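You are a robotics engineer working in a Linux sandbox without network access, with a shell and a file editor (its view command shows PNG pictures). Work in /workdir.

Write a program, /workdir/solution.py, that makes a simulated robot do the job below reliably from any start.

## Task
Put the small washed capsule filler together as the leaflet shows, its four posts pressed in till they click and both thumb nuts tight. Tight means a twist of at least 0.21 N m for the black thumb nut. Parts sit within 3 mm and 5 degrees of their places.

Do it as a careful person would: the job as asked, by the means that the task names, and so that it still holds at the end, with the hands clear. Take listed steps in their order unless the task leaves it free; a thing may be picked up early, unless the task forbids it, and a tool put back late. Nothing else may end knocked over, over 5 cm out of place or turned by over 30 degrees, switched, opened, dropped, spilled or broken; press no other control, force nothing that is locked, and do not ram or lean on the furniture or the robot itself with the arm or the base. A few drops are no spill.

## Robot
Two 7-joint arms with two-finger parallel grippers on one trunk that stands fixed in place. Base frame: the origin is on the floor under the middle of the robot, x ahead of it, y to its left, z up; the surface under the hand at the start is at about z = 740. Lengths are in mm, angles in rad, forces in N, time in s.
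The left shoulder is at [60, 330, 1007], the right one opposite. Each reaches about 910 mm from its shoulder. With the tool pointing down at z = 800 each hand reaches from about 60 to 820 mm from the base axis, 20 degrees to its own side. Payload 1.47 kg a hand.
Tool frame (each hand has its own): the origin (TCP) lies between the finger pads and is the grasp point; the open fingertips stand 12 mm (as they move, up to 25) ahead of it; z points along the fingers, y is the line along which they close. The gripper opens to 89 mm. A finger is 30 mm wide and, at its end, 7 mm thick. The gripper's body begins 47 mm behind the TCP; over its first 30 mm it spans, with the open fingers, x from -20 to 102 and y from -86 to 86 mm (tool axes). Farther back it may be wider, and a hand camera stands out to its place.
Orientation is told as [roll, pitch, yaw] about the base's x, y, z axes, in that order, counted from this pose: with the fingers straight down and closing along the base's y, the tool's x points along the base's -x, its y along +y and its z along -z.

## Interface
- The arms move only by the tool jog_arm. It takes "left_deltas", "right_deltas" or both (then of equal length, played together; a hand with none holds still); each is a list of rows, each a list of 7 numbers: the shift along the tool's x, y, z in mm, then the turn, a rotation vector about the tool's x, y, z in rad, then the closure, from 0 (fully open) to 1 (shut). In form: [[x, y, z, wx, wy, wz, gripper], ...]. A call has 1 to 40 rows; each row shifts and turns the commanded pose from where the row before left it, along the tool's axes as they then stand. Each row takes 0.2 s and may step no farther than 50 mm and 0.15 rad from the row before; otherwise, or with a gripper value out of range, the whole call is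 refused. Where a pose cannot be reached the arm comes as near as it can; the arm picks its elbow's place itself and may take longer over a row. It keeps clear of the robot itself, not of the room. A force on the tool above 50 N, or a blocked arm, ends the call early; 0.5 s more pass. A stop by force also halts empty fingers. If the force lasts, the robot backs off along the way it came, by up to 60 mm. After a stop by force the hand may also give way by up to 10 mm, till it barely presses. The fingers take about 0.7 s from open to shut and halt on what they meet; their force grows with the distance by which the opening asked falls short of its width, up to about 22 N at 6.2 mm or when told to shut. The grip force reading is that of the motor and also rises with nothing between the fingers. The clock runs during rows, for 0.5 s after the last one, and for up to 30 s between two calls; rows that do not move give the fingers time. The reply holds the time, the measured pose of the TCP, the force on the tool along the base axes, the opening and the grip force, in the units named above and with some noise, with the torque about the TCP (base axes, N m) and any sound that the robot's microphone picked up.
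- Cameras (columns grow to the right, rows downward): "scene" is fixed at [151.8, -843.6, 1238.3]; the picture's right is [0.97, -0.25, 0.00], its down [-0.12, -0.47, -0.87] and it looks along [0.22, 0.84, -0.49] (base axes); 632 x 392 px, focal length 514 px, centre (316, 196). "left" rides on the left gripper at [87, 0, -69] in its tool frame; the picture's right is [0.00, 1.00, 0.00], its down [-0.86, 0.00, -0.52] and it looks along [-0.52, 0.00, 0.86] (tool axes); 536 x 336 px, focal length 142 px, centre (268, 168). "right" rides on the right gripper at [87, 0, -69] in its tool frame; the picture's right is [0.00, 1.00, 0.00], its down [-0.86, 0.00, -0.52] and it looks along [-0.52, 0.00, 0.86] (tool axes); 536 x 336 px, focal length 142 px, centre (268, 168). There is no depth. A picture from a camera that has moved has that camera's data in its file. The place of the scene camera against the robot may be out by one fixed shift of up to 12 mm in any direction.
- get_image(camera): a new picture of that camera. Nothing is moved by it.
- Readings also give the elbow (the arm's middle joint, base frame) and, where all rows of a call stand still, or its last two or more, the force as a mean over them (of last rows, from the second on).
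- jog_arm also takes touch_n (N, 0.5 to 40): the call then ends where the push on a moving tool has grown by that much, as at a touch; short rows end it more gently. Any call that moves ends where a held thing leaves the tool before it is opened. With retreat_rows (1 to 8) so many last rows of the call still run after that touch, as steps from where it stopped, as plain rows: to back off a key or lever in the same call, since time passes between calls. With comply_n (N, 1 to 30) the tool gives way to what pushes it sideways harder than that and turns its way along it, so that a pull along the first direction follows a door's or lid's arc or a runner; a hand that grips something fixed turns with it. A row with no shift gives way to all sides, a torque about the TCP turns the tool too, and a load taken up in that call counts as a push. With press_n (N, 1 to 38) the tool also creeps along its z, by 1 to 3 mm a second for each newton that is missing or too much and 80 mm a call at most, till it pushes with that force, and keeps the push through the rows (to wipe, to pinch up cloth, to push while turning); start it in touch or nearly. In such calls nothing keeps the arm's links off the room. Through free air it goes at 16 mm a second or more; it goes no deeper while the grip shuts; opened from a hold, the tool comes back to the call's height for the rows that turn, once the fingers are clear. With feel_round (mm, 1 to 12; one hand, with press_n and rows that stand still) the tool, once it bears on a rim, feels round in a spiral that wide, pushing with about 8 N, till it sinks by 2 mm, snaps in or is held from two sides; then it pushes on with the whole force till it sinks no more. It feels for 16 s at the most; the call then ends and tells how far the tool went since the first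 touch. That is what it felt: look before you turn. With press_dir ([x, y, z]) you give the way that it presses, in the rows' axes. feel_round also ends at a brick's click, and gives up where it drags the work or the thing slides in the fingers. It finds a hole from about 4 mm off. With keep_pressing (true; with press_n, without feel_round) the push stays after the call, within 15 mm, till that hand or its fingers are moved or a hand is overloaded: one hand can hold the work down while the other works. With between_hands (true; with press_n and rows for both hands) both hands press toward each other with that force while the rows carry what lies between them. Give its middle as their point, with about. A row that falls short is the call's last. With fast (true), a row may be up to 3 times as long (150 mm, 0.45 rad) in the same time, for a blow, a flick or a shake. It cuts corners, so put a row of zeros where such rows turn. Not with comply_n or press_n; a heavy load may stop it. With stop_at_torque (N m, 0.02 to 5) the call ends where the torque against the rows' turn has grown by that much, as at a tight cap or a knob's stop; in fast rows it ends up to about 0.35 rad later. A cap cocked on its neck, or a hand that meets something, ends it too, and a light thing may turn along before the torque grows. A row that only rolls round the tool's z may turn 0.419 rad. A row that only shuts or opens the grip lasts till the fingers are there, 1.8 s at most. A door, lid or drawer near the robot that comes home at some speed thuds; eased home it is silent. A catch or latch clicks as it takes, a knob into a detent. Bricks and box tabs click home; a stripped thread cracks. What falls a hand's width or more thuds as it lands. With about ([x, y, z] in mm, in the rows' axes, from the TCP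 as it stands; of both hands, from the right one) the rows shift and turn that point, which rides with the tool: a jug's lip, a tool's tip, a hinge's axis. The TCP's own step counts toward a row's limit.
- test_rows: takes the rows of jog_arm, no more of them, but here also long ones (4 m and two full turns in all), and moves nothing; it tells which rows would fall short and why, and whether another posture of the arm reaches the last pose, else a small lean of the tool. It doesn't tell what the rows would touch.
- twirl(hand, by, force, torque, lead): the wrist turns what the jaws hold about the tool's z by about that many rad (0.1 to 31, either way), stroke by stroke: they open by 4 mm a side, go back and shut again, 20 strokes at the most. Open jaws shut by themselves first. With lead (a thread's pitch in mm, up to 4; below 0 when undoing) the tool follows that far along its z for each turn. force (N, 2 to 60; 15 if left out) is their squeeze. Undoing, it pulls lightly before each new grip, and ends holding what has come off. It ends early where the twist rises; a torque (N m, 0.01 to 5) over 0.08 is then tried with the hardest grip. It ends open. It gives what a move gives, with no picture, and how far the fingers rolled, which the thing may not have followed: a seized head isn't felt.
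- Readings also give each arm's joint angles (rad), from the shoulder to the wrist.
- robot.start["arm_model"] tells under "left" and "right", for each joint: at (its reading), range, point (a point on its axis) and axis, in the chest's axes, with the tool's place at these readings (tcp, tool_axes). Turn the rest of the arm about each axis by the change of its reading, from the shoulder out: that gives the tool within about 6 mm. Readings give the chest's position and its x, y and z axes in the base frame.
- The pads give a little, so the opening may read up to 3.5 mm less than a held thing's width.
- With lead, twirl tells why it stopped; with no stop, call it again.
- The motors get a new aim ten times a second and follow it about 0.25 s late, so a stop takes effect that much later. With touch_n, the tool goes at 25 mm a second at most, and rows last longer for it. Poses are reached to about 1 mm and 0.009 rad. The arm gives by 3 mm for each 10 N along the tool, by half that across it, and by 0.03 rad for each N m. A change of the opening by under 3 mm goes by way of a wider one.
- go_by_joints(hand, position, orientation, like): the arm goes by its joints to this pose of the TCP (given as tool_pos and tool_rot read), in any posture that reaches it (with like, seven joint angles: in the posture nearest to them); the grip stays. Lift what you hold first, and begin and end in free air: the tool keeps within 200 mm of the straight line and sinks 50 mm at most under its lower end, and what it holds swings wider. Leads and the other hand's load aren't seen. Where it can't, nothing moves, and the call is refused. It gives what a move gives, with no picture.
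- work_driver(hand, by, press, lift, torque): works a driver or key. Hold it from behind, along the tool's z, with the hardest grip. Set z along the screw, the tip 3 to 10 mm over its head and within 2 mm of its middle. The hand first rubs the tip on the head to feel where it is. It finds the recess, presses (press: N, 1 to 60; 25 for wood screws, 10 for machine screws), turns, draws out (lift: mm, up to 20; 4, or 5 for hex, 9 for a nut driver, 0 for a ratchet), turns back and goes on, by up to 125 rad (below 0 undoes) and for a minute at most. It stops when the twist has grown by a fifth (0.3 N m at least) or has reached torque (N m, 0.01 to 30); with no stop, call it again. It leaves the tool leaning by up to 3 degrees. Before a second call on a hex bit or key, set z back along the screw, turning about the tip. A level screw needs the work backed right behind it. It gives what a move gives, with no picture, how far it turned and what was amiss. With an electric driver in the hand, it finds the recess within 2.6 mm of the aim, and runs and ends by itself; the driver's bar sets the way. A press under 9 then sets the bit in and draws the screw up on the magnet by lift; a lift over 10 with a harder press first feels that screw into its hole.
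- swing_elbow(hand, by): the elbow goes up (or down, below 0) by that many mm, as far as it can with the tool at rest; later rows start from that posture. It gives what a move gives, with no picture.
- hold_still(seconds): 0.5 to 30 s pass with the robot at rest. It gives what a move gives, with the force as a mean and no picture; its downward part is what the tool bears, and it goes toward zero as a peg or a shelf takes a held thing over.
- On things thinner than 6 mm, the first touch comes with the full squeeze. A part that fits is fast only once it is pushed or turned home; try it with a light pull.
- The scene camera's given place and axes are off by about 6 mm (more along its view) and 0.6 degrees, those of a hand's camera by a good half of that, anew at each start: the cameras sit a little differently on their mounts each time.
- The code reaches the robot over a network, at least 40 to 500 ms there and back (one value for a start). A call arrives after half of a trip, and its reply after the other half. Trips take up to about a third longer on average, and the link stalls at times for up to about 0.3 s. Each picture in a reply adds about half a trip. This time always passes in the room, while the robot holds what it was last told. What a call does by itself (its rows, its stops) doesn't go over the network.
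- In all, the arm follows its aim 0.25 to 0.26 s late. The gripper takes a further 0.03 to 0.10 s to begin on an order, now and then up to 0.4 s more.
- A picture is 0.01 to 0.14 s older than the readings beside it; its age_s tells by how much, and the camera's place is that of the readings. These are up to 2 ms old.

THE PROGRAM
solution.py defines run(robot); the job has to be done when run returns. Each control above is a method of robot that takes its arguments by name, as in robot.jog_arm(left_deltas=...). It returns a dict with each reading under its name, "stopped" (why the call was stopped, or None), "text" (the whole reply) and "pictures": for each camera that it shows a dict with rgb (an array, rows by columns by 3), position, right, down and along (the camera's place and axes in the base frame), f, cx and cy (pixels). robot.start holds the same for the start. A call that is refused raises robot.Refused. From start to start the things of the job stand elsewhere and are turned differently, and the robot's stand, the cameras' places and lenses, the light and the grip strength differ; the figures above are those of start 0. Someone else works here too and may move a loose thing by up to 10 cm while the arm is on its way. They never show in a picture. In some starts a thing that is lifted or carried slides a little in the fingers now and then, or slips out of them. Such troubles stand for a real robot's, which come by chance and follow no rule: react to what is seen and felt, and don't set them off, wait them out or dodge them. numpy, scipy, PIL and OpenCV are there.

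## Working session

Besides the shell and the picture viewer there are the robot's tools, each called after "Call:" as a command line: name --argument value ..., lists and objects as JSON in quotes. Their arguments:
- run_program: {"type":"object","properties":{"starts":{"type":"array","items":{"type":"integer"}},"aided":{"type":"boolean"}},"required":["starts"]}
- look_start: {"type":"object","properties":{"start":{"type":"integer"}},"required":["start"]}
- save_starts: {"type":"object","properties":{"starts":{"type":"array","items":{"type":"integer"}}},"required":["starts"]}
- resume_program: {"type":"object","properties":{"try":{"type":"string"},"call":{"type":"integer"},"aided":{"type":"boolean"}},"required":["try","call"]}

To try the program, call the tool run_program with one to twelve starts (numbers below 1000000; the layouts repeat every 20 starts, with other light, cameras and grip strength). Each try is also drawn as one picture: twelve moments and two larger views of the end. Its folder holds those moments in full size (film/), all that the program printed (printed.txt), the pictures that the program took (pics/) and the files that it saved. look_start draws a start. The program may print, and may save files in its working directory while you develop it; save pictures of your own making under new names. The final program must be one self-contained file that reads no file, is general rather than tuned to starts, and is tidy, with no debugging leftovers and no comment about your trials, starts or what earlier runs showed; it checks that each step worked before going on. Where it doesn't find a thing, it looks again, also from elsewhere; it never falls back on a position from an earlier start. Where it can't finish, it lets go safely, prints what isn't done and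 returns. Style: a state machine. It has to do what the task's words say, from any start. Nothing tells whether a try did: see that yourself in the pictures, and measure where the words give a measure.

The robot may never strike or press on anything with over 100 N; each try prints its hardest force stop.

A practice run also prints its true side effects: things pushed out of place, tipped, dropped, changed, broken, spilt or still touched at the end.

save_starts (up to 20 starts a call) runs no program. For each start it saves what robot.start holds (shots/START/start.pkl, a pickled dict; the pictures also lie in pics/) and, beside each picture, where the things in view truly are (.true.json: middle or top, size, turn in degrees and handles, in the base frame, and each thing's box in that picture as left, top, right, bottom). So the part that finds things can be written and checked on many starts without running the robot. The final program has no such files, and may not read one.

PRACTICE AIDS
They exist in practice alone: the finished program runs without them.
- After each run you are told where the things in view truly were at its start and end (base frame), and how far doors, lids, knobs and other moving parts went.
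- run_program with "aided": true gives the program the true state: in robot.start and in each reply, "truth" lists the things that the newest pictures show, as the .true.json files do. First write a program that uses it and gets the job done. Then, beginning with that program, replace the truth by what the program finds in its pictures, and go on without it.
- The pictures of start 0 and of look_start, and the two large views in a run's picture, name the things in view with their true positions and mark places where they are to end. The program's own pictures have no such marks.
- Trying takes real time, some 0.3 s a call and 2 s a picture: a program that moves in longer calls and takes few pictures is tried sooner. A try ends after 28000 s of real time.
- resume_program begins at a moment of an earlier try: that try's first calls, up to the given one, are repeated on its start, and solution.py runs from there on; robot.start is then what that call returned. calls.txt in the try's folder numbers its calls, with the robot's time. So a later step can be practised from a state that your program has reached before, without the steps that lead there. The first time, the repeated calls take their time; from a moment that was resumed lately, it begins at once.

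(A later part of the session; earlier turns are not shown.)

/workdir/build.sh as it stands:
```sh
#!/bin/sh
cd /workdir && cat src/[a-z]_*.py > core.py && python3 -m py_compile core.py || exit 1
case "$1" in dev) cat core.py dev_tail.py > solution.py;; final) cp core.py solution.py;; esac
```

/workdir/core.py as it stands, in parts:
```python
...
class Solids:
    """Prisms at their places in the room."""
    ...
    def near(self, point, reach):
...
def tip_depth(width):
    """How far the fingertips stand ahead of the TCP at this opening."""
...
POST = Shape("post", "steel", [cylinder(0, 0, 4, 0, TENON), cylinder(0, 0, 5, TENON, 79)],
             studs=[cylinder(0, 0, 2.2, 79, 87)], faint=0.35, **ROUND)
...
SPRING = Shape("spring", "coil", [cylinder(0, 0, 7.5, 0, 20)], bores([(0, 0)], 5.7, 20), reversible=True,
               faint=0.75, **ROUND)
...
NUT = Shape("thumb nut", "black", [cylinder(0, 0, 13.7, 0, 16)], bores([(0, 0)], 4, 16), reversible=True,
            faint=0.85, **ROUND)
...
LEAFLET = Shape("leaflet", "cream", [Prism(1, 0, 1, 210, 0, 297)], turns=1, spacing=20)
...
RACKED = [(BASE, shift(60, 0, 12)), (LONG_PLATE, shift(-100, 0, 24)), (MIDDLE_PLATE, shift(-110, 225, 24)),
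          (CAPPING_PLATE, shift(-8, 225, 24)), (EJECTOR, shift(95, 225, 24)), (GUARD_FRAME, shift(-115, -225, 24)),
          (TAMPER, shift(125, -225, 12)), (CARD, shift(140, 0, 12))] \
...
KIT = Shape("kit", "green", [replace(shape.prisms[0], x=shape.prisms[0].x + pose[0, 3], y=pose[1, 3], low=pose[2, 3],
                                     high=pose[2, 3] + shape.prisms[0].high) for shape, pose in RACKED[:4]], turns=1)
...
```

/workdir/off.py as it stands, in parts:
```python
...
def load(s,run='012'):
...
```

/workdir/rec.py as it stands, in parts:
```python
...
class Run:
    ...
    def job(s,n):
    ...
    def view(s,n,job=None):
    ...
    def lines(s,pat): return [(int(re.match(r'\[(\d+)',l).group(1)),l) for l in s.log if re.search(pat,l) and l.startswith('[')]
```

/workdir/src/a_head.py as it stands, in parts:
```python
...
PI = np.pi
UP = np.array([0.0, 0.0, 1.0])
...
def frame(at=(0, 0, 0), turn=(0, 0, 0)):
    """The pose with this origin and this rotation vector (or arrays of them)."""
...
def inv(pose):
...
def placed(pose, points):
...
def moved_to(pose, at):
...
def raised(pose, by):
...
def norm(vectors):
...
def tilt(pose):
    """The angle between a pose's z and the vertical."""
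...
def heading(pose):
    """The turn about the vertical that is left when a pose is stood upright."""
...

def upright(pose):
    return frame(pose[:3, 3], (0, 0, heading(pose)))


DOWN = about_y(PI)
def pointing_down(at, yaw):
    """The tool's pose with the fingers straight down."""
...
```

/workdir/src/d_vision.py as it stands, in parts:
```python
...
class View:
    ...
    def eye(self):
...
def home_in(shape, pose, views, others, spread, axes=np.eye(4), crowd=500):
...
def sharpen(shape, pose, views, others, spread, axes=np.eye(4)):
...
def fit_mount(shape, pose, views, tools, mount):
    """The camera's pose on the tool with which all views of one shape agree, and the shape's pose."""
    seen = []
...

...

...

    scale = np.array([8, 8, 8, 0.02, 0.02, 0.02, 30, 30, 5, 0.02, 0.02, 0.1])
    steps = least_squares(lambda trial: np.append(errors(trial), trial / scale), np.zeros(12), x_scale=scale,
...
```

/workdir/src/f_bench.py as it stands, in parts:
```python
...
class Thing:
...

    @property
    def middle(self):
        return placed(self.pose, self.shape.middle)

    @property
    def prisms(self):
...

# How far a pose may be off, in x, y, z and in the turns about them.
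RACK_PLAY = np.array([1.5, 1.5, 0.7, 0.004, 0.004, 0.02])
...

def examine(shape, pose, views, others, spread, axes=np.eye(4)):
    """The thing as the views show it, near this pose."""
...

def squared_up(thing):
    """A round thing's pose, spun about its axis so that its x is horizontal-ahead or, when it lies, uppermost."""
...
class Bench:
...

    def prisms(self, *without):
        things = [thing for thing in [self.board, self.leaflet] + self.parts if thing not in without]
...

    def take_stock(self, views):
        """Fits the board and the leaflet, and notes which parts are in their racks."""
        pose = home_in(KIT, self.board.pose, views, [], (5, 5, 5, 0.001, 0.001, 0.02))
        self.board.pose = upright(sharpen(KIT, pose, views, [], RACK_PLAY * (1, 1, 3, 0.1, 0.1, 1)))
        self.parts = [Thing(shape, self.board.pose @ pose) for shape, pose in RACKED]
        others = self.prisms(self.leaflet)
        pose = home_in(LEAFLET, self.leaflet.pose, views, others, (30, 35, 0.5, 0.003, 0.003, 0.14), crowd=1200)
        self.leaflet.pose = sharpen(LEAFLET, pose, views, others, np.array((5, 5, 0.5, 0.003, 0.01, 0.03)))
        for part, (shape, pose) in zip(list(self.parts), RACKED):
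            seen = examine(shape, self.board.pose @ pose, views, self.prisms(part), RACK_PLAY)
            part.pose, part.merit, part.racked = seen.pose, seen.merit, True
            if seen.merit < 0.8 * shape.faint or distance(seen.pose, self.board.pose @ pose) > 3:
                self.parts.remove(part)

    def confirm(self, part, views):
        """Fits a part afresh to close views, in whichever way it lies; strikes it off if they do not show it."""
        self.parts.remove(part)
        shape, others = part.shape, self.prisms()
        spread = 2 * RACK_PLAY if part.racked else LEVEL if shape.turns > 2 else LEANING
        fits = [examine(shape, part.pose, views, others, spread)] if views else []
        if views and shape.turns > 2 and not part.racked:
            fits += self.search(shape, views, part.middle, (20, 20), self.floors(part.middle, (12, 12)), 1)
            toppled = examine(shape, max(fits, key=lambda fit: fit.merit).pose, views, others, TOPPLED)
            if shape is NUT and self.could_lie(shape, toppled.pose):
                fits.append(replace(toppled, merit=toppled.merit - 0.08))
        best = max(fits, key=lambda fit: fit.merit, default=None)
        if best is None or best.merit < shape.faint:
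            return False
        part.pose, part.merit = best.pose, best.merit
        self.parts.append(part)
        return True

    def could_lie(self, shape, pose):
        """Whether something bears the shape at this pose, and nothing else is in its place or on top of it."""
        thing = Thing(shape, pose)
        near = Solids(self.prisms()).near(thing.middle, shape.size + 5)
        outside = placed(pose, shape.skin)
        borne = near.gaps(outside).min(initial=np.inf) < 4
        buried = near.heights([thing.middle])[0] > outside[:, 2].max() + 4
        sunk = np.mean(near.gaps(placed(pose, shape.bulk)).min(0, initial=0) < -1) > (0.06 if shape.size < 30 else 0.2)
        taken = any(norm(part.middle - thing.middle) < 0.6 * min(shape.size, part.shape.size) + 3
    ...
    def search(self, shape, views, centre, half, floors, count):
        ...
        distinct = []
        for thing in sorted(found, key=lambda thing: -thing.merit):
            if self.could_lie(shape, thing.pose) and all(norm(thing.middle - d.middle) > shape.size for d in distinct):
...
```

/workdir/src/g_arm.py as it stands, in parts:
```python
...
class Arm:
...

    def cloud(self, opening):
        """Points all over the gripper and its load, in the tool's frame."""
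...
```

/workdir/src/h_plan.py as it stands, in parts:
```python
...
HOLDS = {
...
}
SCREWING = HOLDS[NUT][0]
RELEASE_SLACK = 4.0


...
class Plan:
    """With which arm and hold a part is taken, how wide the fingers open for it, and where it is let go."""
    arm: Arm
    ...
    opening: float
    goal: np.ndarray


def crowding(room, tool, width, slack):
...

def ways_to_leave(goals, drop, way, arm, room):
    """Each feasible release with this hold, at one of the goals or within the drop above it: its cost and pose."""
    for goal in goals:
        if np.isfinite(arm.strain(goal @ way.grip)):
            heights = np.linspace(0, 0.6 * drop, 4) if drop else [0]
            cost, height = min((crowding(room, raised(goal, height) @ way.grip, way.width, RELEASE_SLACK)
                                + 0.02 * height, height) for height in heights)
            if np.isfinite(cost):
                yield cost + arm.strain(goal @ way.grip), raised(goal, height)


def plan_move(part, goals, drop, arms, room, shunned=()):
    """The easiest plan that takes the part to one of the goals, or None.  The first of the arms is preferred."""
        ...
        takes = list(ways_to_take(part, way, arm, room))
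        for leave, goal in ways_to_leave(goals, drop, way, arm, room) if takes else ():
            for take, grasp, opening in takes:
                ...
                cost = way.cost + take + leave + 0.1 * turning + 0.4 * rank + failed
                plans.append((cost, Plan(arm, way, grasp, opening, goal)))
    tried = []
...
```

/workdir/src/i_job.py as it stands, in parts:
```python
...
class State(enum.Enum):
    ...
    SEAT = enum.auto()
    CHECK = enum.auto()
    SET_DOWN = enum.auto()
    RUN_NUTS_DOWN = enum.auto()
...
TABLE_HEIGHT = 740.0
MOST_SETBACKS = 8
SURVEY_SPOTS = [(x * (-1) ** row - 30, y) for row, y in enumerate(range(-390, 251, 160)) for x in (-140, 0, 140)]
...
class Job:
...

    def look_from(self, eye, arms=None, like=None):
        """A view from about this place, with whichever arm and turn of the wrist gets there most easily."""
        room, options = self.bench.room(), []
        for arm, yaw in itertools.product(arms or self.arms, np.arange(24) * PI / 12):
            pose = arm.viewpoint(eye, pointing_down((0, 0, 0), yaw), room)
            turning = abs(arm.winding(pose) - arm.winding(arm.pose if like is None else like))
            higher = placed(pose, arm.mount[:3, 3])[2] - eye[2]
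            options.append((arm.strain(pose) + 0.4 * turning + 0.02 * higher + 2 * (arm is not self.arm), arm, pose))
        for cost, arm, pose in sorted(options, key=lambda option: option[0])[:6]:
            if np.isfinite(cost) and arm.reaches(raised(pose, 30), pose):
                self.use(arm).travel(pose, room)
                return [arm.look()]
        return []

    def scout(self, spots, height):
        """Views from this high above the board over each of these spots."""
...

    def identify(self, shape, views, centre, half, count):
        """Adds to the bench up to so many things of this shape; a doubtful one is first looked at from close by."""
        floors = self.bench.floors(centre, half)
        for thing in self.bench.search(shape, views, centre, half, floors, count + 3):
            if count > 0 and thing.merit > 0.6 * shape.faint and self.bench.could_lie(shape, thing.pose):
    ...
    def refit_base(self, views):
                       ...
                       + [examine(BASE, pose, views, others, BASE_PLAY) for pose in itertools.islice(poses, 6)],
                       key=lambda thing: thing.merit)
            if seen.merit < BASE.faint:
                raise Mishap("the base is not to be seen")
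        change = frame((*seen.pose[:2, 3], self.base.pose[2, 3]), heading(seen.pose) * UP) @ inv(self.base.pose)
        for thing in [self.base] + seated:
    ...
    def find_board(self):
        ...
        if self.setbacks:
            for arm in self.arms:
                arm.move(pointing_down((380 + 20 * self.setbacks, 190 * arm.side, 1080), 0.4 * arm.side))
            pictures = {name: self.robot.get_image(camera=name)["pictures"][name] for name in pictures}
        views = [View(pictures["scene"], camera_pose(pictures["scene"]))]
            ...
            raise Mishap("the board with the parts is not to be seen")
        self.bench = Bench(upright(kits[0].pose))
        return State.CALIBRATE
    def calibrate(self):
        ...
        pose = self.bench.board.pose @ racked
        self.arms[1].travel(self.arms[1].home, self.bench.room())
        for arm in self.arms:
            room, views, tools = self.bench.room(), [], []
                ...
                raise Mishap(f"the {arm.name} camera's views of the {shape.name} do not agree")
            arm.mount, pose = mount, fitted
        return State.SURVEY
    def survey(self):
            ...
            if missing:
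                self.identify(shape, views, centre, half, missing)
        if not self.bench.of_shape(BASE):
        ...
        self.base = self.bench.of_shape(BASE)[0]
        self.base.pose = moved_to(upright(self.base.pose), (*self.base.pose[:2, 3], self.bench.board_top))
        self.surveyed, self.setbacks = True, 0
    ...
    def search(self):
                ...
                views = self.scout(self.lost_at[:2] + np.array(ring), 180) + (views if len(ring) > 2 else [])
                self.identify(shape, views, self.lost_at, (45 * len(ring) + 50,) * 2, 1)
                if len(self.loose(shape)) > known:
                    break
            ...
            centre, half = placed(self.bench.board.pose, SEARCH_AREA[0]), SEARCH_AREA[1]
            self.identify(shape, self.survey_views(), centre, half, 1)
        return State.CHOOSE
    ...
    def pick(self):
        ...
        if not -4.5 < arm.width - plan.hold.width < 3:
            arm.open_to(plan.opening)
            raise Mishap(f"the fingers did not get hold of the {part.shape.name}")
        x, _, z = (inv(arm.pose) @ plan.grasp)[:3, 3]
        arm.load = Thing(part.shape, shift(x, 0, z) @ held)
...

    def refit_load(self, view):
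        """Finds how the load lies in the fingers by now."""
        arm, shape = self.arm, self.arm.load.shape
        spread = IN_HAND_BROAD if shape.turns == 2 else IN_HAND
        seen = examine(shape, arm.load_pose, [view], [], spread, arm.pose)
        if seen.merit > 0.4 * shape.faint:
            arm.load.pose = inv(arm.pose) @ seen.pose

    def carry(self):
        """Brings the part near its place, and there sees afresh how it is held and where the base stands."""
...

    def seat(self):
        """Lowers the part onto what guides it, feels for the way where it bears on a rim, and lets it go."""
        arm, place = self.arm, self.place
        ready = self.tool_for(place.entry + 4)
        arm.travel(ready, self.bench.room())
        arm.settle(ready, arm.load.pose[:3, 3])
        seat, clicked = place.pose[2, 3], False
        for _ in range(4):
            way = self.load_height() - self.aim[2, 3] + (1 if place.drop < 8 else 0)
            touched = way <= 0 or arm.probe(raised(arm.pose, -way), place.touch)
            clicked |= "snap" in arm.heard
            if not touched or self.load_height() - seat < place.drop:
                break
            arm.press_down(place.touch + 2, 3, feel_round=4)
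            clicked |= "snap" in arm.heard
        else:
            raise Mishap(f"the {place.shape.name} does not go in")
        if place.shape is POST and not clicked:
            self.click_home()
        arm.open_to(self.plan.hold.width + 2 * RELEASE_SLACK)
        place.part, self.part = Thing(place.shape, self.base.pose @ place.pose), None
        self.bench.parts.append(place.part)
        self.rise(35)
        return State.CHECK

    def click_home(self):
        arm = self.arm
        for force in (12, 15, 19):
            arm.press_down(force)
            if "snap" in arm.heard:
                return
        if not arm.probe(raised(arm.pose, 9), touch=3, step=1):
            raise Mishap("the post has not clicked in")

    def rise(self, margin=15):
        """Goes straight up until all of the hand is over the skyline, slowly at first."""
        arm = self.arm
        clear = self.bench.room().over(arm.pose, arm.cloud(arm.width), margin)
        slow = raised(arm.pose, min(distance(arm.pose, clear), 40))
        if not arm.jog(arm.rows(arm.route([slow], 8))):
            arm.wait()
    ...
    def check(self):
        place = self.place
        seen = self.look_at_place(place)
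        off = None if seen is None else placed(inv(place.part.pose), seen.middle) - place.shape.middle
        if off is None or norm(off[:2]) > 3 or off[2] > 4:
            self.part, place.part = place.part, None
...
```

```bash
cd /workdir
python3 - <<'E'
import re
def sub(path, old, new, count=1):
    s=open(path).read(); assert s.count(old)>=1, (path, old); open(path,'w').write(s.replace(old,new) if count==0 else s.replace(old,new,count))
open('/workdir/ed.py','w').write('''def sub(path, old, new):
    path='/workdir/'+path; s=open(path).read(); assert s.count(old)==1, (path, s.count(old), old); open(path,'w').write(s.replace(old,new))
def between(path, a, b, new):
    path='/workdir/'+path; s=open(path).read(); assert s.count(a)==1, (path, s.count(a), a); i=s.index(a); j=s.index(b,i) if b else len(s); open(path,'w').write(s[:i]+new+s[j:])
''')
E
python3 - <<'E'
from ed import *
# --- calibration: table height pinned
sub('src/d_vision.py',"scale = np.array([8, 8, 8, 0.02, 0.02, 0.02, 30, 30, 5, 0.02, 0.02, 0.1])","scale = np.array([8, 8, 8, 0.02, 0.02, 0.02, 30, 30, 0.02, 0.002, 0.002, 0.1])")
sub('src/d_vision.py','''"""The camera's pose on the tool with which all views of one shape agree, and the shape's pose."""''','''"""The camera's pose on the tool with which all views of a level shape at a known height agree, and its pose."""''')
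sub('src/i_job.py',"self.bench = Bench(upright(kits[0].pose))","self.bench = Bench(level_at(kits[0].pose, TABLE_HEIGHT))")
sub('src/i_job.py',"arm.mount, pose = mount, fitted","arm.mount, pose = mount, level_at(fitted, pose[2, 3])")
sub('src/i_job.py',"self.base.pose = moved_to(upright(self.base.pose), (*self.base.pose[:2, 3], self.bench.board_top))","self.base.pose = level_at(self.base.pose, self.bench.board_top)")
sub('src/i_job.py',"change = frame((*seen.pose[:2, 3], self.base.pose[2, 3]), heading(seen.pose) * UP) @ inv(self.base.pose)","change = level_at(seen.pose, self.base.pose[2, 3]) @ inv(self.base.pose)")
sub('src/a_head.py','''def upright(pose):
    return frame(pose[:3, 3], (0, 0, heading(pose)))
''','''def level_at(pose, z):
    return frame((*pose[:2, 3], z), (0, 0, heading(pose)))


def upright(pose):
    return level_at(pose, pose[2, 3])
''')
# --- examine never returns worse than it started
between('src/f_bench.py','def examine(','def squared_up','''def appraised(shape, pose, views, others):
    return Thing(shape, pose, sum(evidence(shape, pose, views, others)))


def examine(shape, pose, views, others, spread, axes=np.eye(4)):
    """The thing as the views show it, near this pose."""
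    views = sorted(views, key=lambda view: norm(view.eye - pose[:3, 3]))[:5]
    rough = max((appraised(shape, trial, views, others)
                 for trial in (pose, home_in(shape, pose, views, others, spread, axes))), key=merit_of)
    if shape is SPRING and tilt(rough.pose) > 0.3:
        return rough
    pose = sharpen(shape, rough.pose, views, others, np.minimum(spread, (2, 2, 2, 0.1, 0.1, 0.1)), axes)
    fine = appraised(shape, pose, views, others)
    return fine if fine.merit > rough.merit - 0.05 else rough


''')
sub('src/f_bench.py','''# How far a pose may be off''','''def merit_of(thing):
    return thing.merit


# How far a pose may be off''')
between('src/f_bench.py','    def take_stock(','    def could_lie','''    def take_stock(self, views):
        """Fits the board and the leaflet, and notes which parts are in their racks."""
        pose = home_in(KIT, self.board.pose, views, [], (5, 5, 0.01, 0.001, 0.001, 0.02))
        pose = sharpen(KIT, pose, views, [], RACK_PLAY * (1, 1, 0.02, 0.1, 0.1, 1))
        self.board.pose = level_at(pose, self.board.pose[2, 3])
        self.parts = [Thing(shape, self.board.pose @ pose, racked=True) for shape, pose in RACKED]
        others = self.prisms(self.leaflet)
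        pose = home_in(LEAFLET, self.leaflet.pose, views, others, (30, 35, 0.5, 0.003, 0.003, 0.14), crowd=1200)
        self.leaflet.pose = sharpen(LEAFLET, pose, views, others, np.array((5, 5, 0.5, 0.003, 0.01, 0.03)))
        for part in list(self.parts):
            if not self.in_its_rack(part, views):
                self.parts.remove(part)

    def in_its_rack(self, part, views):
        seen = examine(part.shape, part.pose, views, self.prisms(part), RACK_PLAY)
        part.merit = seen.merit
        return seen.merit > 0.8 * part.shape.faint and norm(seen.middle - part.middle) < 3

    def rested(self, shape, pose):
        """The pose made level and set on the highest thing under it."""
        pose = moved_to(upright(pose), placed(pose, shape.middle) - shape.middle)
        under = Solids(self.prisms(self.leaflet)).near(pose[:3, 3], shape.size + 30)
        return level_at(pose, under.heights(placed(pose, shape.bulk)).max())

    def confirm(self, part, views):
        """Fits a part afresh to close views, in whichever way it lies; strikes it off if they do not show it.

        Bright steel and the thin card hardly show in their racks: there the fingers have to tell."""
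        shape = part.shape
        if part.racked and (self.in_its_rack(part, views) or shape.faint <= 0.5):
            return True
        self.parts.remove(part)
        others, part.racked = self.prisms(), False
        if not views:
            return False
        fits = [examine(shape, part.pose, views, others, LEVEL if shape.turns > 2 else LEANING)]
        if shape.turns > 2:
            fits += self.search(shape, views, part.middle, (20, 20), self.floors(part.middle, (12, 12)), 1)
            toppled = examine(shape, max(fits, key=merit_of).pose, views, others, TOPPLED)
            if shape is NUT and self.could_lie(shape, toppled.pose):
                fits.append(replace(toppled, merit=toppled.merit - 0.08))
        else:
            level = examine(shape, self.rested(shape, fits[0].pose), views, others, LEVEL)
            fits.append(replace(level, merit=level.merit + 0.04))
        best = max(fits, key=merit_of)
        if best.merit < shape.faint:
            return False
        part.pose, part.merit = best.pose, best.merit
        self.parts.append(part)
        return True

''')
sub('src/f_bench.py',"sorted(found, key=lambda thing: -thing.merit)","sorted(found, key=merit_of, reverse=True)")
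sub('src/i_job.py',"key=lambda thing: thing.merit)","key=merit_of)")
# --- arms
sub('src/g_arm.py','''    def cloud(self, opening):''','''    def unwind(self):
        """From free air to its home, in the posture that leaves the joints the most room: the elbow straight up."""
        like = [-self.side * self.bearing(self.home), -0.6, 0, 2.4, 0, 1.3, self.winding(self.home) - PI]
        self.note(self.robot.go_by_joints(hand=self.name, position=self.home[:3, 3].tolist(),
                                          orientation=[0, 0, float(heading(self.home @ DOWN))],
                                          like=[float(angle) for angle in like]))

    def cloud(self, opening):''')
between('src/i_job.py','    def look_from(','    def scout(','''    def look_from(self, eye, arms=None, like=None):
        """A view from about this place, with whichever arm and turn of the wrist gets there most easily."""
        room, options = self.bench.room(), []
        for arm in arms or self.arms:
            poses = [arm.viewpoint(eye, pointing_down((0, 0, 0), yaw), room) for yaw in np.arange(24) * PI / 12]
            costs = [arm.strain(pose) + 0.4 * abs(arm.winding(pose) - arm.winding(arm.pose if like is None else like))
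                     + 0.02 * (placed(pose, arm.mount[:3, 3])[2] - eye[2]) + 2 * (arm is not self.arm) for pose in poses]
            options += [(costs[k], arm, poses[k]) for k in np.argsort(costs)[:9:3] if np.isfinite(costs[k])]
        for _, arm, pose in sorted(options, key=lambda option: option[0]):
            if arm.reaches(raised(pose, 30), pose):
                self.use(arm).travel(pose, room)
                return [arm.look()]
        return []

''')
sub('src/i_job.py','''        self.arms[1].travel(self.arms[1].home, self.bench.room())
''','''        for arm in self.arms:
            arm.unwind()
''')
sub('src/i_job.py','''    def identify(self, shape, views, centre, half, count):
        """Adds to the bench up to so many things of this shape; a doubtful one is first looked at from close by."""
        floors = self.bench.floors(centre, half)
''','''    def identify(self, shape, views, centre, half, floors, count):
        """Adds to the bench up to so many things of this shape; a doubtful one is first looked at from close by."""
''')
sub('src/i_job.py',"self.identify(shape, views, centre, half, missing)","self.identify(shape, views, centre, half, self.bench.ground, missing)")
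sub('src/i_job.py',"""                self.identify(shape, views, self.lost_at, (45 * len(ring) + 50,) * 2, 1)
""","""                half = (45 * len(ring) + 50,) * 2
                self.identify(shape, views, self.lost_at, half, self.bench.floors(self.lost_at, half), 1)
""")
sub('src/i_job.py',"self.identify(shape, self.survey_views(), centre, half, 1)","self.identify(shape, self.survey_views(), centre, half, self.bench.floors(centre, half), 1)")
sub('src/f_bench.py','''    def prisms(self, *without):''','''    @property
    def ground(self):
        return [self.board.pose[2, 3], self.board_top]

    def prisms(self, *without):''')
# --- release slack by plan
sub('src/h_plan.py','''SCREWING = HOLDS[NUT][0]
RELEASE_SLACK = 4.0
''','''SCREWING = HOLDS[NUT][0]
''')
sub('src/h_plan.py','''    """With which arm and hold a part is taken, how wide the fingers open for it, and where it is let go."""''','''    """With which arm and hold a part is taken and where it is let go, and how wide the fingers open for each."""''')
sub('src/h_plan.py','''    goal: np.ndarray
''','''    goal: np.ndarray
    release: float
''')
between('src/h_plan.py','def ways_to_leave','def plan_move','''def ways_to_leave(goals, drop, way, arm, room):
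    """Each feasible release with this hold, at a goal or within the drop above it: its cost, pose and opening."""
    for goal in goals:
        if np.isfinite(arm.strain(goal @ way.grip)):
            heights = np.linspace(0, 0.6 * drop, 4) if drop else [0]
            cost, height, slack = min((crowding(room, raised(goal, height) @ way.grip, way.width, slack)
                                       + 0.02 * height, height, slack) for height in heights for slack in (4, 2.5))
            if np.isfinite(cost):
                yield cost + arm.strain(goal @ way.grip), raised(goal, height), way.width + 2 * slack


''')
sub('src/h_plan.py',"for leave, goal in ways_to_leave","for leave, goal, release in ways_to_leave")
sub('src/h_plan.py',"Plan(arm, way, grasp, opening, goal)","Plan(arm, way, grasp, opening, goal, release)")
s=open('src/i_job.py').read().replace("self.plan.hold.width + 2 * RELEASE_SLACK","self.plan.release"); open('src/i_job.py','w').write(s)
# --- pick: an empty grip means the part is lost
sub('src/i_job.py','''            arm.open_to(plan.opening)
            raise Mishap(f"the fingers did not get hold''','''            arm.open_to(plan.opening)
            part.racked = False
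            raise Mishap(f"the fingers did not get hold''')
between('src/i_job.py','    def refit_load(','    def carry(','''    def refit_load(self, view):
        """Finds how a plate lies in the fingers by now."""
        arm, shape = self.arm, self.arm.load.shape
        spread = IN_HAND_BROAD if shape.turns == 2 else IN_HAND
        seen = examine(shape, arm.load_pose, [view], [], spread, arm.pose)
        if shape.turns == 2 and seen.merit > shape.faint:
            arm.load.pose = inv(arm.pose) @ seen.pose

''')
between('src/i_job.py','    def seat(','    def rise(','''    def seat(self):
        """Lowers the part onto what guides it, feels for the way where it bears on a rim, and lets it go."""
        arm, place = self.arm, self.place
        self.line_up()
        clicked = False
        for _ in range(3):
            way = self.load_height() - self.aim[2, 3] + (1 if place.drop < 8 else 0)
            touched = way <= 0 or arm.probe(raised(arm.pose, -way), place.touch)
            clicked |= "snap" in arm.heard
            if not touched or clicked or self.load_height() - place.pose[2, 3] < place.drop:
                break
            arm.press_down(place.touch + 2, 3, feel_round=4)
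            clicked |= "snap" in arm.heard
            if not arm.stopped:
                raise Mishap(f"the {place.shape.name} does not find its way")
        else:
            raise Mishap(f"the {place.shape.name} does not go in")
        if place.shape is POST and not clicked:
            arm.press_down(13)
            clicked = "snap" in arm.heard
        arm.open_to(self.plan.release)
        place.part, self.part = Thing(place.shape, self.base.pose @ place.pose), None
        self.bench.parts.append(place.part)
        self.rise(35)
        return State.PUSH_HOME if place.shape is POST and not clicked else State.CHECK

    def line_up(self):
        """Brings the load right over what guides it.  If it touches early, it has slid down in the fingers."""
        arm, entry = self.arm, self.place.entry
        arm.travel(self.tool_for(entry + 22), self.bench.room())
        if arm.probe(self.tool_for(entry + 4), self.place.touch, step=4):
            slid = inv(arm.pose) @ raised(arm.load_pose, entry - self.load_height())
            arm.load.pose = slid
            arm.move(self.tool_for(entry + 4), step=5)
        arm.settle(self.tool_for(entry + 4), arm.load.pose[:3, 3])

    def push_home(self):
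        """Presses a post that has not clicked yet with the shut fingertips."""
        arm, post = self.arm, self.place.part
        top = placed(post.pose, (0, 0, POST.height))
        seated = pointing_down(top + tip_depth(0) * UP, heading(arm.pose @ DOWN))
        arm.shut()
        arm.travel(raised(seated, 25), self.bench.room())
        arm.settle(raised(seated, 25))
        if arm.probe(raised(seated, -3), touch=3) and "snap" not in arm.heard:
            if arm.pose[2, 3] < seated[2, 3] + 8:
                arm.press_down(22)
        home = "snap" in arm.heard or (arm.stopped == "" and abs(arm.pose[2, 3] - seated[2, 3]) < 1)
        self.rise(35)
        if not home:
            self.part, self.place.part = post, None
            raise Mishap("the post does not click in")
        return State.CHECK

''')
sub('src/i_job.py','''    CHECK = enum.auto()
''','''    PUSH_HOME = enum.auto()
    CHECK = enum.auto()
''')
sub('src/i_job.py','''        seen = self.look_at_place(place)
        off = None if seen is None else placed(inv(place.part.pose), seen.middle) - place.shape.middle
''','''        seen = place.part if place.shape is POST else self.look_at_place(place)
        off = None if seen is None else placed(inv(place.part.pose), seen.middle) - place.shape.middle
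''')
sub('src/i_job.py','MOST_SETBACKS = 8','MOST_SETBACKS = 4')
E
./build.sh dev
```

```text
(no output)
```

Call:
run_program --starts '[0,1,4,6]' --aided true

```text
start 0: the program ran to its end; ended at 330 s after 246 calls; force stops 0; side effects: none; picture: runs/015_start0/film.png
truly, at the start (base frame, mm): coil spring middle [447.0, -358.0, 750.0], turned -159.0 degrees; coil spring middle [452.0, -269.0, 762.0], turned 39.0 degrees; coil spring middle [574.0, -269.0, 750.0], turned -166.0 degrees; coil spring middle [344.0, 12.0, 762.0], turned -73.0 degrees; ejector plate middle [537.0, 313.0, 760.0], turned -17.0 degrees; long hole plate middle [285.0, 10.0, 770.0], turned -90.0 degrees; small middle plate middle [275.0, 235.0, 768.0], turned -90.0 degrees; small capping plate middle [377.0, 235.0, 769.0], turned -90.0 degrees; small guard frame middle [344.0, -374.0, 752.0], turned -135.0 degrees; steel washer middle [447.0, -155.0, 761.0], turned -90.0 degrees; steel washer middle [447.0, -195.0, 761.0], turned -90.0 degrees; small blue tamper middle [510.0, -215.0, 770.0], turned -90.0 degrees; white scraper card middle [525.0, 10.0, 779.0], turned -90.0 degrees; guide post middle [345.0, -155.0, 795.0], turned -90.0 degrees; guide post middle [345.0, -195.0, 795.0], turned -90.0 degrees; guide post middle [345.0, -235.0, 795.0], turned -90.0 degrees
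truly, at the end (base frame, mm): coil spring middle [447.0, -358.0, 750.0], turned -159.0 degrees; coil spring middle [452.0, -269.0, 762.0], turned 39.0 degrees; coil spring middle [574.0, -269.0, 750.0], turned -166.0 degrees; coil spring middle [344.0, 12.0, 762.0], turned -73.0 degrees; ejector plate middle [537.0, 313.0, 760.0], turned -17.0 degrees; long hole plate middle [285.0, 10.0, 770.0], turned -90.0 degrees; small middle plate middle [275.0, 235.0, 768.0], turned -90.0 degrees; small capping plate middle [377.0, 235.0, 769.0], turned -90.0 degrees; small guard frame middle [344.0, -374.0, 752.0], turned -135.0 degrees; steel washer middle [447.0, -155.0, 761.0], turned -90.0 degrees; steel washer middle [447.0, -195.0, 761.0], turned -90.0 degrees; small blue tamper middle [510.0, -215.0, 770.0], turned -90.0 degrees; white scraper card middle [525.0, 10.0, 779.0], turned -90.0 degrees; guide post middle [463.0, 80.0, 802.0], turned -75.0 degrees; guide post middle [427.0, 80.0, 802.0], turned -75.0 degrees; guide post middle [427.0, -60.0, 802.0], turned -60.0 degrees
4 placed, 330s; approach: the ejector plate cannot be taken as it lies; approach: the ejector plate cannot be taken as it lies; approach: the ejector plate cannot be taken as it lies; approach: the ejector plate cannot be taken as it lies; approach: the ejector plate cannot be taken as it lies; not done: ejector plate, spring, spring, spring, spring, long plate, washer, washer, thumb nut, thumb nut, middle plate, capping plate, guard frame, scraper card, tamper, tightening

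start 1: the program ran to its end; ended at 323 s after 256 calls; force stops 0; side effects: none; picture: runs/015_start1/film.png
truly, at the start (base frame, mm): coil spring middle [199.0, -177.0, 750.0], turned -77.0 degrees; coil spring middle [383.0, -323.0, 750.0], turned -165.0 degrees; coil spring middle [600.0, -201.0, 750.0], turned 17.0 degrees; coil spring middle [505.0, -266.0, 750.0], turned -138.0 degrees; ejector plate middle [480.0, 285.0, 772.0], turned -90.0 degrees; long hole plate middle [285.0, 60.0, 770.0], turned -90.0 degrees; small middle plate middle [275.0, 285.0, 768.0], turned -90.0 degrees; small capping plate middle [377.0, 285.0, 769.0], turned -90.0 degrees; small guard frame middle [270.0, -165.0, 770.0], turned -90.0 degrees; steel washer middle [447.0, -105.0, 761.0], turned -90.0 degrees; steel washer middle [447.0, -145.0, 761.0], turned -90.0 degrees; small blue tamper middle [510.0, -165.0, 770.0], turned -90.0 degrees; white scraper card middle [525.0, 60.0, 779.0], turned -90.0 degrees; guide post middle [345.0, -105.0, 795.0], turned -90.0 degrees; guide post middle [345.0, -145.0, 795.0], turned -90.0 degrees; guide post middle [345.0, -185.0, 795.0], turned -90.0 degrees
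truly, at the end (base frame, mm): coil spring middle [199.0, -177.0, 750.0], turned -77.0 degrees; coil spring middle [383.0, -323.0, 750.0], turned -165.0 degrees; coil spring middle [600.0, -201.0, 750.0], turned 17.0 degrees; coil spring middle [505.0, -266.0, 750.0], turned -138.0 degrees; ejector plate middle [480.0, 285.0, 772.0], turned -90.0 degrees; long hole plate middle [285.0, 60.0, 770.0], turned -90.0 degrees; small middle plate middle [275.0, 285.0, 768.0], turned -90.0 degrees; small capping plate middle [377.0, 285.0, 769.0], turned -90.0 degrees; small guard frame middle [270.0, -165.0, 770.0], turned -90.0 degrees; steel washer middle [447.0, -105.0, 761.0], turned -90.0 degrees; steel washer middle [447.0, -145.0, 761.0], turned -90.0 degrees; small blue tamper middle [510.0, -165.0, 770.0], turned -90.0 degrees; white scraper card middle [525.0, 60.0, 779.0], turned -90.0 degrees; guide post middle [463.0, 130.0, 802.0], turned -75.0 degrees; guide post middle [427.0, 130.0, 802.0], turned -75.0 degrees; guide post middle [463.0, -10.0, 802.0], turned -75.0 degrees
4 placed, 323s; approach: the ejector plate cannot be taken as it lies; approach: the ejector plate cannot be taken as it lies; approach: the ejector plate cannot be taken as it lies; approach: the ejector plate cannot be taken as it lies; approach: the ejector plate cannot be taken as it lies; not done: ejector plate, spring, spring, spring, spring, long plate, washer, washer, thumb nut, thumb nut, middle plate, capping plate, guard frame, scraper card, tamper, tightening

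start 4: the program ran to its end; ended at 377 s after 262 calls; force stops 0; side effects: none; picture: runs/015_start4/film.png
truly, at the start (base frame, mm): coil spring middle [446.0, 144.0, 762.0], turned 118.0 degrees; coil spring middle [312.0, 201.0, 747.0], turned 93.0 degrees; coil spring middle [508.0, -47.0, 762.0], turned 48.0 degrees; coil spring middle [435.0, -20.0, 762.0], turned -88.0 degrees; ejector plate middle [580.0, 335.0, 772.0], turned -90.0 degrees; long hole plate middle [385.0, 110.0, 770.0], turned -90.0 degrees; small middle plate middle [375.0, 335.0, 768.0], turned -90.0 degrees; small capping plate middle [477.0, 335.0, 769.0], turned -90.0 degrees; small guard frame middle [370.0, -115.0, 770.0], turned -90.0 degrees; small blue tamper middle [610.0, -115.0, 770.0], turned -90.0 degrees; white scraper card middle [625.0, 110.0, 779.0], turned -90.0 degrees; guide post middle [445.0, -55.0, 795.0], turned -90.0 degrees; guide post middle [445.0, -95.0, 795.0], turned -90.0 degrees; guide post middle [445.0, -135.0, 795.0], turned -90.0 degrees; guide post middle [445.0, -175.0, 795.0], turned -90.0 degrees; black thumb nut middle [299.0, -131.0, 748.0], turned 2.0 degrees
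truly, at the end (base frame, mm): coil spring middle [563.0, 181.0, 785.0], turned 135.0 degrees; coil spring middle [312.0, 201.0, 747.0], turned 93.0 degrees; coil spring middle [508.0, -47.0, 762.0], turned 48.0 degrees; coil spring middle [435.0, -20.0, 762.0], turned -88.0 degrees; ejector plate middle [545.0, 109.0, 778.0], turned -90.0 degrees; long hole plate middle [385.0, 110.0, 770.0], turned -90.0 degrees; small middle plate middle [375.0, 335.0, 768.0], turned -90.0 degrees; small capping plate middle [477.0, 335.0, 769.0], turned -90.0 degrees; small guard frame middle [370.0, -115.0, 770.0], turned -90.0 degrees; steel washer middle [547.0, -55.0, 761.0], turned -90.0 degrees; steel washer middle [547.0, -95.0, 761.0], turned -90.0 degrees; small blue tamper middle [610.0, -115.0, 770.0], turned -90.0 degrees; white scraper card middle [625.0, 110.0, 779.0], turned -90.0 degrees; guide post middle [563.0, 180.0, 802.0], turned -61.0 degrees; guide post middle [527.0, 180.0, 802.0], turned -60.0 degrees; guide post middle [563.0, 40.0, 802.0], turned -76.0 degrees
6 placed, 377s; approach: the spring cannot be taken as it lies; approach: the spring cannot be taken as it lies; approach: the spring cannot be taken as it lies; approach: the spring cannot be taken as it lies; approach: the spring cannot be taken as it lies; not done: spring, spring, spring, long plate, washer, washer, thumb nut, thumb nut, middle plate, capping plate, guard frame, scraper card, tamper, tightening

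start 6: the program ran to its end; ended at 713 s after 396 calls; force stops 0; side effects: sf holes is still touched; picture: runs/015_start6/film.png
truly, at the start (base frame, mm): coil spring middle [360.0, -377.0, 750.0], turned 59.0 degrees; coil spring middle [500.0, -352.0, 762.0], turned -143.0 degrees; coil spring middle [506.0, -403.0, 750.0], turned -40.0 degrees; coil spring middle [278.0, -146.0, 762.0], turned -60.0 degrees; ejector plate middle [530.0, 185.0, 772.0], turned -90.0 degrees; long hole plate middle [335.0, -40.0, 770.0], turned -90.0 degrees; small middle plate middle [325.0, 185.0, 768.0], turned -90.0 degrees; small capping plate middle [427.0, 185.0, 769.0], turned -90.0 degrees; small guard frame middle [320.0, -265.0, 770.0], turned -90.0 degrees; steel washer middle [497.0, -205.0, 761.0], turned -90.0 degrees; steel washer middle [497.0, -245.0, 761.0], turned -90.0 degrees; small blue tamper middle [581.0, -228.0, 770.0], turned -80.0 degrees; white scraper card middle [575.0, -40.0, 779.0], turned -90.0 degrees; guide post middle [395.0, -205.0, 795.0], turned -90.0 degrees; guide post middle [395.0, -245.0, 795.0], turned -90.0 degrees; guide post middle [395.0, -285.0, 795.0], turned -90.0 degrees
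truly, at the end (base frame, mm): coil spring middle [477.0, 30.0, 785.0], turned 104.0 degrees; coil spring middle [478.0, -110.0, 785.0], turned -99.0 degrees; coil spring middle [513.0, 30.0, 785.0], turned 4.0 degrees; coil spring middle [513.0, -109.0, 785.0], turned -75.0 degrees; ejector plate middle [495.0, -40.0, 778.0], turned -90.0 degrees; long hole plate middle [496.0, -12.0, 868.0], turned -90.0 degrees; small middle plate middle [325.0, 185.0, 768.0], turned -90.0 degrees; small capping plate middle [427.0, 185.0, 769.0], turned -90.0 degrees; small guard frame middle [320.0, -265.0, 770.0], turned -90.0 degrees; steel washer middle [497.0, -205.0, 761.0], turned -90.0 degrees; steel washer middle [497.0, -245.0, 761.0], turned -90.0 degrees; small blue tamper middle [581.0, -228.0, 770.0], turned -80.0 degrees; white scraper card middle [575.0, -40.0, 779.0], turned -90.0 degrees; guide post middle [513.0, -110.0, 802.0], turned -89.0 degrees; guide post middle [477.0, -110.0, 802.0], turned -75.0 degrees; guide post middle [513.0, 30.0, 802.0], turned -59.0 degrees
9 placed, 712s; pick: the long plate left the fingers; seat: the long plate does not find its way; seat: the long plate does not find its way; seat: the long plate does not find its way; set_down: there is no free spot for the long plate; set_down: there is no free spot for the long plate; set_down: there is no free spot for the long plate; not done: long plate, washer, washer, thumb nut, thumb nut, middle plate, capping plate, guard frame, scraper card, tamper, tightening
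```

```bash
cd /workdir; ./L 015_start0 0 999 "jog\|CHOOSE\|RECOV\|>>" | awk '/APPROACH ej/{f=1} f' | head -14; ./L 015_start4 0 999 "jog\|CHOOSE\|RECOV\|>>" | grep -i "stock\|cand spr" | head -12;  ./L 015_start4 0 999 "CHOOSE\|RECOV\|>>" | awk '/APPROACH ej/{f=1} f' | head -72
```

```text
[195 264s] APPROACH ejector plate
[196 264s] test left hand would fall short: row 7, 8, 9 (row 7: the arm would meet the other arm; short by 8.0 mm and 0.035 rad; no clear posture reaches the last pose from her
[197 264s] test left hand would fall short: row 8, 9, 10 (row 8: the arm would meet the other arm; short by 8.0 mm and 0.052 rad; no clear posture reaches the last pose from he
[198 264s] test left hand would fall short: row 7, 8, 9 (row 7: the arm would meet the other arm; short by 21.0 mm and 0.087 rad; no clear posture reaches the last pose from he
[199 264s] test left hand would fall short: row 8, 9 (row 8: the arm would meet the other arm; short by 57.0 mm and 0.0 rad; another posture of the arm reaches the last pose)
[200 264s] test left hand would fall short: row 9, 10 (row 9: the arm would meet the other arm; short by 62.0 mm and 0.0 rad; another posture of the arm reaches the last pose)
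[201 264s] test left hand would fall short: row 8, 9, 10 (row 8: the arm would meet the other arm; short by 23.0 mm and 0.122 rad; no clear posture reaches the last pose from h
[202 264s] test left hand would fall short: row 7, 8, 9 (row 7: the arm would meet the other arm; short by 35.0 mm and 0.122 rad; no clear posture reaches the last pose from he
[203 264s] test left hand would fall short: row 8 (row 8: the arm would meet the other arm; short by 51.0 mm and 0.0 rad; another posture of the arm reaches the last pose)
[204 264s] test left hand would fall short: row 9 (row 9: the arm would meet the other arm; short by 52.0 mm and 0.0 rad; another posture of the arm reaches the last pose)
[205 264s] test left hand would fall short: row 8, 9, 10 (row 8: the arm would meet the other arm; short by 36.0 mm and 0.192 rad; no clear posture reaches the last pose from h
[205 264s] MISHAP the ejector plate cannot be taken as it lies
[205 264s] APPROACH ejector plate
[206 264s] test left hand would fall short: row 7, 8, 9 (row 7: the arm would meet the other arm; short by 8.0 mm and 0.035 rad; no clear posture reaches the last pose from her
[79 73s] stock [484.68 110.03 740.] leaflet [714.86 125.92 746.37] -0.23 bas1.40 lon1.64 mid1.27 cap1.66 eje1.02 gua1.02 tam0.97 scr0.42 pos0.62 pos0.68 pos0.62 pos0.41 was0.59 was0.71
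[86 109s] cand spring m0.96 [314.54 200.91 748.] yaw2.9 tilt89.9 err[2.54 -0.09 1.] tt 90
[86 109s] cand spring m0.88 [446.02 143.8 761.84] yaw-6.7 tilt0.2 err[0.02 -0.2 -0.16] tt 0
[86 109s] cand spring m0.83 [508.29 -46.74 760.88] yaw0.2 tilt0.1 err[0.29 0.26 -1.12] tt 0
[86 109s] cand spring m0.76 [434.95 -19.54 761.45] yaw11.3 tilt0.1 err[-0.05 0.46 -0.55] tt 0
[86 109s] cand spring m0.70 [272.33 321.65 747.69] yaw98.4 tilt90.1 
[86 109s] cand spring m0.65 [496.19 -135.49 760.28] yaw-7.0 tilt0.0 
[86 109s] cand spring m0.56 [494.54 -170.84 758.21] yaw119.7 tilt90.0 
[92 129s] cand spring m1.07 [311.63 201.77 747.13] yaw7.0 tilt90.0 err[-0.37 0.77 0.13] tt 90
[98 134s] cand spring m1.29 [445.65 144.19 761.93] yaw3.1 tilt0.0 err[-0.35 0.19 -0.07] tt 0
[104 139s] cand spring m1.10 [507.86 -46.61 761.87] yaw-22.1 tilt0.1 err[-0.14 0.39 -0.13] tt 0
[110 144s] cand spring m1.19 [434.69 -19.93 762.1] yaw16.1 tilt0.1 err[-0.31 0.07 0.1] tt 0
[216 268s] APPROACH ejector plate
[217 268s] plan left direct hold 0 open 72 wind [1.56 1.99] goal [545.83 110.28 769.7]
[219 271s] jog l 14 [556.9 419.6 864.] [0. 0. 1.83] F [-0.6 -0.6 -0.7] M -0.01 w 71.6 
[221 273s] jog l 3 [578.8 334.5 806.4] [-0.01 -0.01 1.57] F [0.1 0.1 0.5] M -0.05 w 71.6 
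[222 273s] confirm True ejector plate m1.34 [579.68 335.03 772.5] yaw0.0 tilt0.0 err[-0.32 0.03 0.5] tt 0
[223 273s] plan left direct hold 0 open 72 wind [1.56 1.99] goal [545.83 110.28 769.7]
[223 273s] PICK ejector plate
[224 274s] jog l 1 [579.7 334.9 810.2] [0. 0. 1.57] F [-0.1 0. -0.2] M 0.0 w 71.6 
[225 277s] jog l 8 {'touch_n': 4} [580. 336.3 786.8] [0. 0. 1.57] F [0.7 0.2 -0.6] M -0.01 w 71.6 
[226 277s] jog l 1 [580.3 335. 786.2] [0. 0. 1.57] F [0.5 0.9 -0.1] M 0.0 w 71.6 
[227 279s] jog l 2 [580.3 335.1 786.2] [0. 0. 1.57] F [0.3 -0.2 0.2] M -0.01 w 58.2 
[228 280s] jog l 4 [580.1 334.2 813.7] [0. 0. 1.57] F [-0.8 0.4 -0.8] M -0.01 w 58.2 
[228 280s] CARRY ejector plate
[229 283s] jog l 10 [480.7 111.8 894.3] [0. 0. 1.56] F [-0.1 0.5 -0.5] M -0.04 w 58.2 
[230 283s] load shift [0.09 -0.22 1.8] [0.14 2.04 0.12] ejector plate m0.82 [480.85 111.59 878.8] yaw-0.8 tilt2.2 err[-0.15 -0.41 -2.2] tt 0 | before err[-0.36 -0.31 -0.4] tt 0
[230 283s] base [544.94 110.24 752.] -0.08 moved 0.9 m1.60
[230 283s] SEAT ejector plate
[231 285s] jog l 2 [546. 111.4 891.1] [0. -0.03 1.57] F [-0.9 0.5 0.4] M 0.0 w 58.2 
[232 286s] jog l 5 {'touch_n': 6.0} [543.3 109.3 872.] [0. -0.03 1.57] F [-0.4 0.1 -1.] M -0.02 w 58.2 
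[233 287s] jog l 1 [544.7 109.7 874.] [0. -0.03 1.57] F [-0.5 -0.3 0.1] M -0.04 w 58.2 
[234 296s] jog l 40 {'touch_n': 6.0} [545.1 108.9 795.5] [0. -0.04 1.57] F [0.3 0.3 -0.9] M 0.01 w 58.2 {'stopped': 'row 40 (left hand): TOUCH
[235 297s] jog l 2 [544.3 108.4 795.5] [0. -0.04 1.57] F [0.1 0.4 0.2] M 0.0 w 63.3 
[236 299s] jog l 5 [544.6 108.9 835.6] [0. -0.04 1.57] F [-0.9 1.1 0.6] M 0.02 w 63.3 
[237 300s] jog l 1 [544.4 107.8 841.6] [0. -0.04 1.57] F [-0.5 0.2 -0.7] M 0.02 w 63.3 
[237 300s] CHECK ejector plate
[238 300s] base [545.28 110.5 752.] -0.12 moved 0.4 m1.36
[238 300s] seen True ejector plate m0.94 [545.16 109.46 778.82] yaw-0.1 tilt0.7 err[0.16 0.46 0.82] tt 0 off [-0.12 -1.04 0.62]
[238 300s] APPROACH spring
[239 300s] plan left direct hold 0 open 29.0 wind [3.33 3.43] goal [563.42 180.46 774.7]
[241 319s] jog l 10 [360.7 166.6 841.3] [-0. 0. 2.88] F [-0.7 0.2 0.5] M 0.01 w 40.1 
[242 320s] jog l 3 [360. 165.4 816.5] [0. -0.01 2.88] F [-0.6 -0.1 -0.2] M 0.01 w 40.1 
[244 322s] jog l 3 [446.4 145.2 816.6] [-0. -0. 2.88] F [0.1 -0.2 -0.6] M -0.01 w 40.1 
[245 322s] cand spring m1.04 [446.14 144.03 761.4] yaw-7.8 tilt0.0 err[0.14 0.03 -0.6] tt 0
[245 322s] confirm True spring m1.05 [445.93 144.11 761.4] yaw-3.8 tilt0.3 err[-0.07 0.11 -0.6] tt 0
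[246 322s] plan left direct hold 0 open 29.0 wind [3.33 3.43] goal [563.42 180.46 774.7]
[246 322s] PICK spring
[247 341s] jog l 2 [445. 142.8 805.9] [-0. 0. 2.88] F [-0.3 0.2 -0.8] M 0.01 w 29.3 
[248 342s] jog l 1 [446.2 144.4 804.6] [-0. 0. 2.88] F [0.2 -0.3 -0.3] M 0.0 w 29.3 
[249 344s] jog l 8 {'touch_n': 4} [447.1 144.3 782.5] [-0. 0. 2.88] F [0.2 0.4 -0.3] M -0.03 w 29.3 
[250 345s] jog l 1 [445.8 143.3 782.4] [-0. 0. 2.88] F [-0.9 0.3 -0.3] M 0.0 w 29.3 
[251 346s] jog l 2 [445.7 143.4 782.4] [-0. 0. 2.88] F [-1.2 -0.2 0.] M 0.0 w 14.9 
[252 347s] jog l 4 [446. 143.4 809.] [-0. 0. 2.88] F [0.7 -0.1 1.3] M 0.01 w 14.9 
[252 347s] CARRY spring
[253 349s] jog l 7 [562.7 180.2 899.6] [0. 0. 3.14] F [-0.5 1. 0.] M 0.0 w 14.9 
[254 349s] load shift [0. 0. 0.] [0. 0. 0.] spring m0.75 [561.75 179.93 880.35] yaw180.0 tilt0.4 err[-1.25 -0.07 0.35] tt 1 | before err[-0.16 0.2 -1.41] tt 1
[254 349s] base [544.06 110.21 752.] -0.19 moved 1.3 m1.30
[254 349s] SEAT spring
[255 351s] jog l 1 [561.8 179.8 899.6] [0. 0. 3.14] F [0.1 -0.2 -0.3] M 0.02 w 14.9 
[256 352s] jog l 5 {'touch_n': 4} [562.6 180.4 880.7] [0. -0. 3.14] F [0.2 0.1 0.5] M -0.01 w 14.9 
[257 360s] jog l 38 {'touch_n': 4} [562. 181.1 804.2] [0. -0.01 3.14] F [0. -1.4 -0.8] M 0.0 w 14.9 
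[258 361s] jog l 2 [562. 181.1 804.2] [0. -0.01 3.14] F [-0.6 0.4 0.6] M -0.01 w 20.0 
[259 363s] jog l 5 [561.6 181.5 844.3] [0. -0. 3.14] F [0.4 0.2 0.2] M -0.01 w 20.0 
[260 364s] jog l 3 [562.1 180. 904.3] [0. -0. 3.14] F [0.8 -0.1 -1.2] M 0.03 w 20.0 
[260 364s] CHECK spring
[261 364s] base [544.13 110.3 752.] -0.0 moved 0.1 m1.27
[261 364s] seen True spring m1.41 [563.86 181.38 779.44] yaw0.0 tilt0.2 err[0.86 0.38 -5.56] tt 0 off [1.73 1.08 -5.26]
[261 364s] APPROACH spring
[261 364s] MISHAP the spring cannot be taken as it lies
[261 364s] APPROACH spring
[261 364s] MISHAP the spring cannot be taken as it lies
[261 364s] APPROACH spring
[261 364s] MISHAP the spring cannot be taken as it lies
[261 364s] APPROACH spring
[261 364s] MISHAP the spring cannot be taken as it lies
[261 364s] APPROACH spring
[261 364s] MISHAP the spring cannot be taken as it lies
[261 364s] GIVE_UP spring
[261 364s] WITHDRAW spring
[262 377s] jog l 17 [329.7 480.4 1021.9] [-0. -0.01 0.9] F [-0.6 0.1 -1.1] M 0.01 w 88.7 
```

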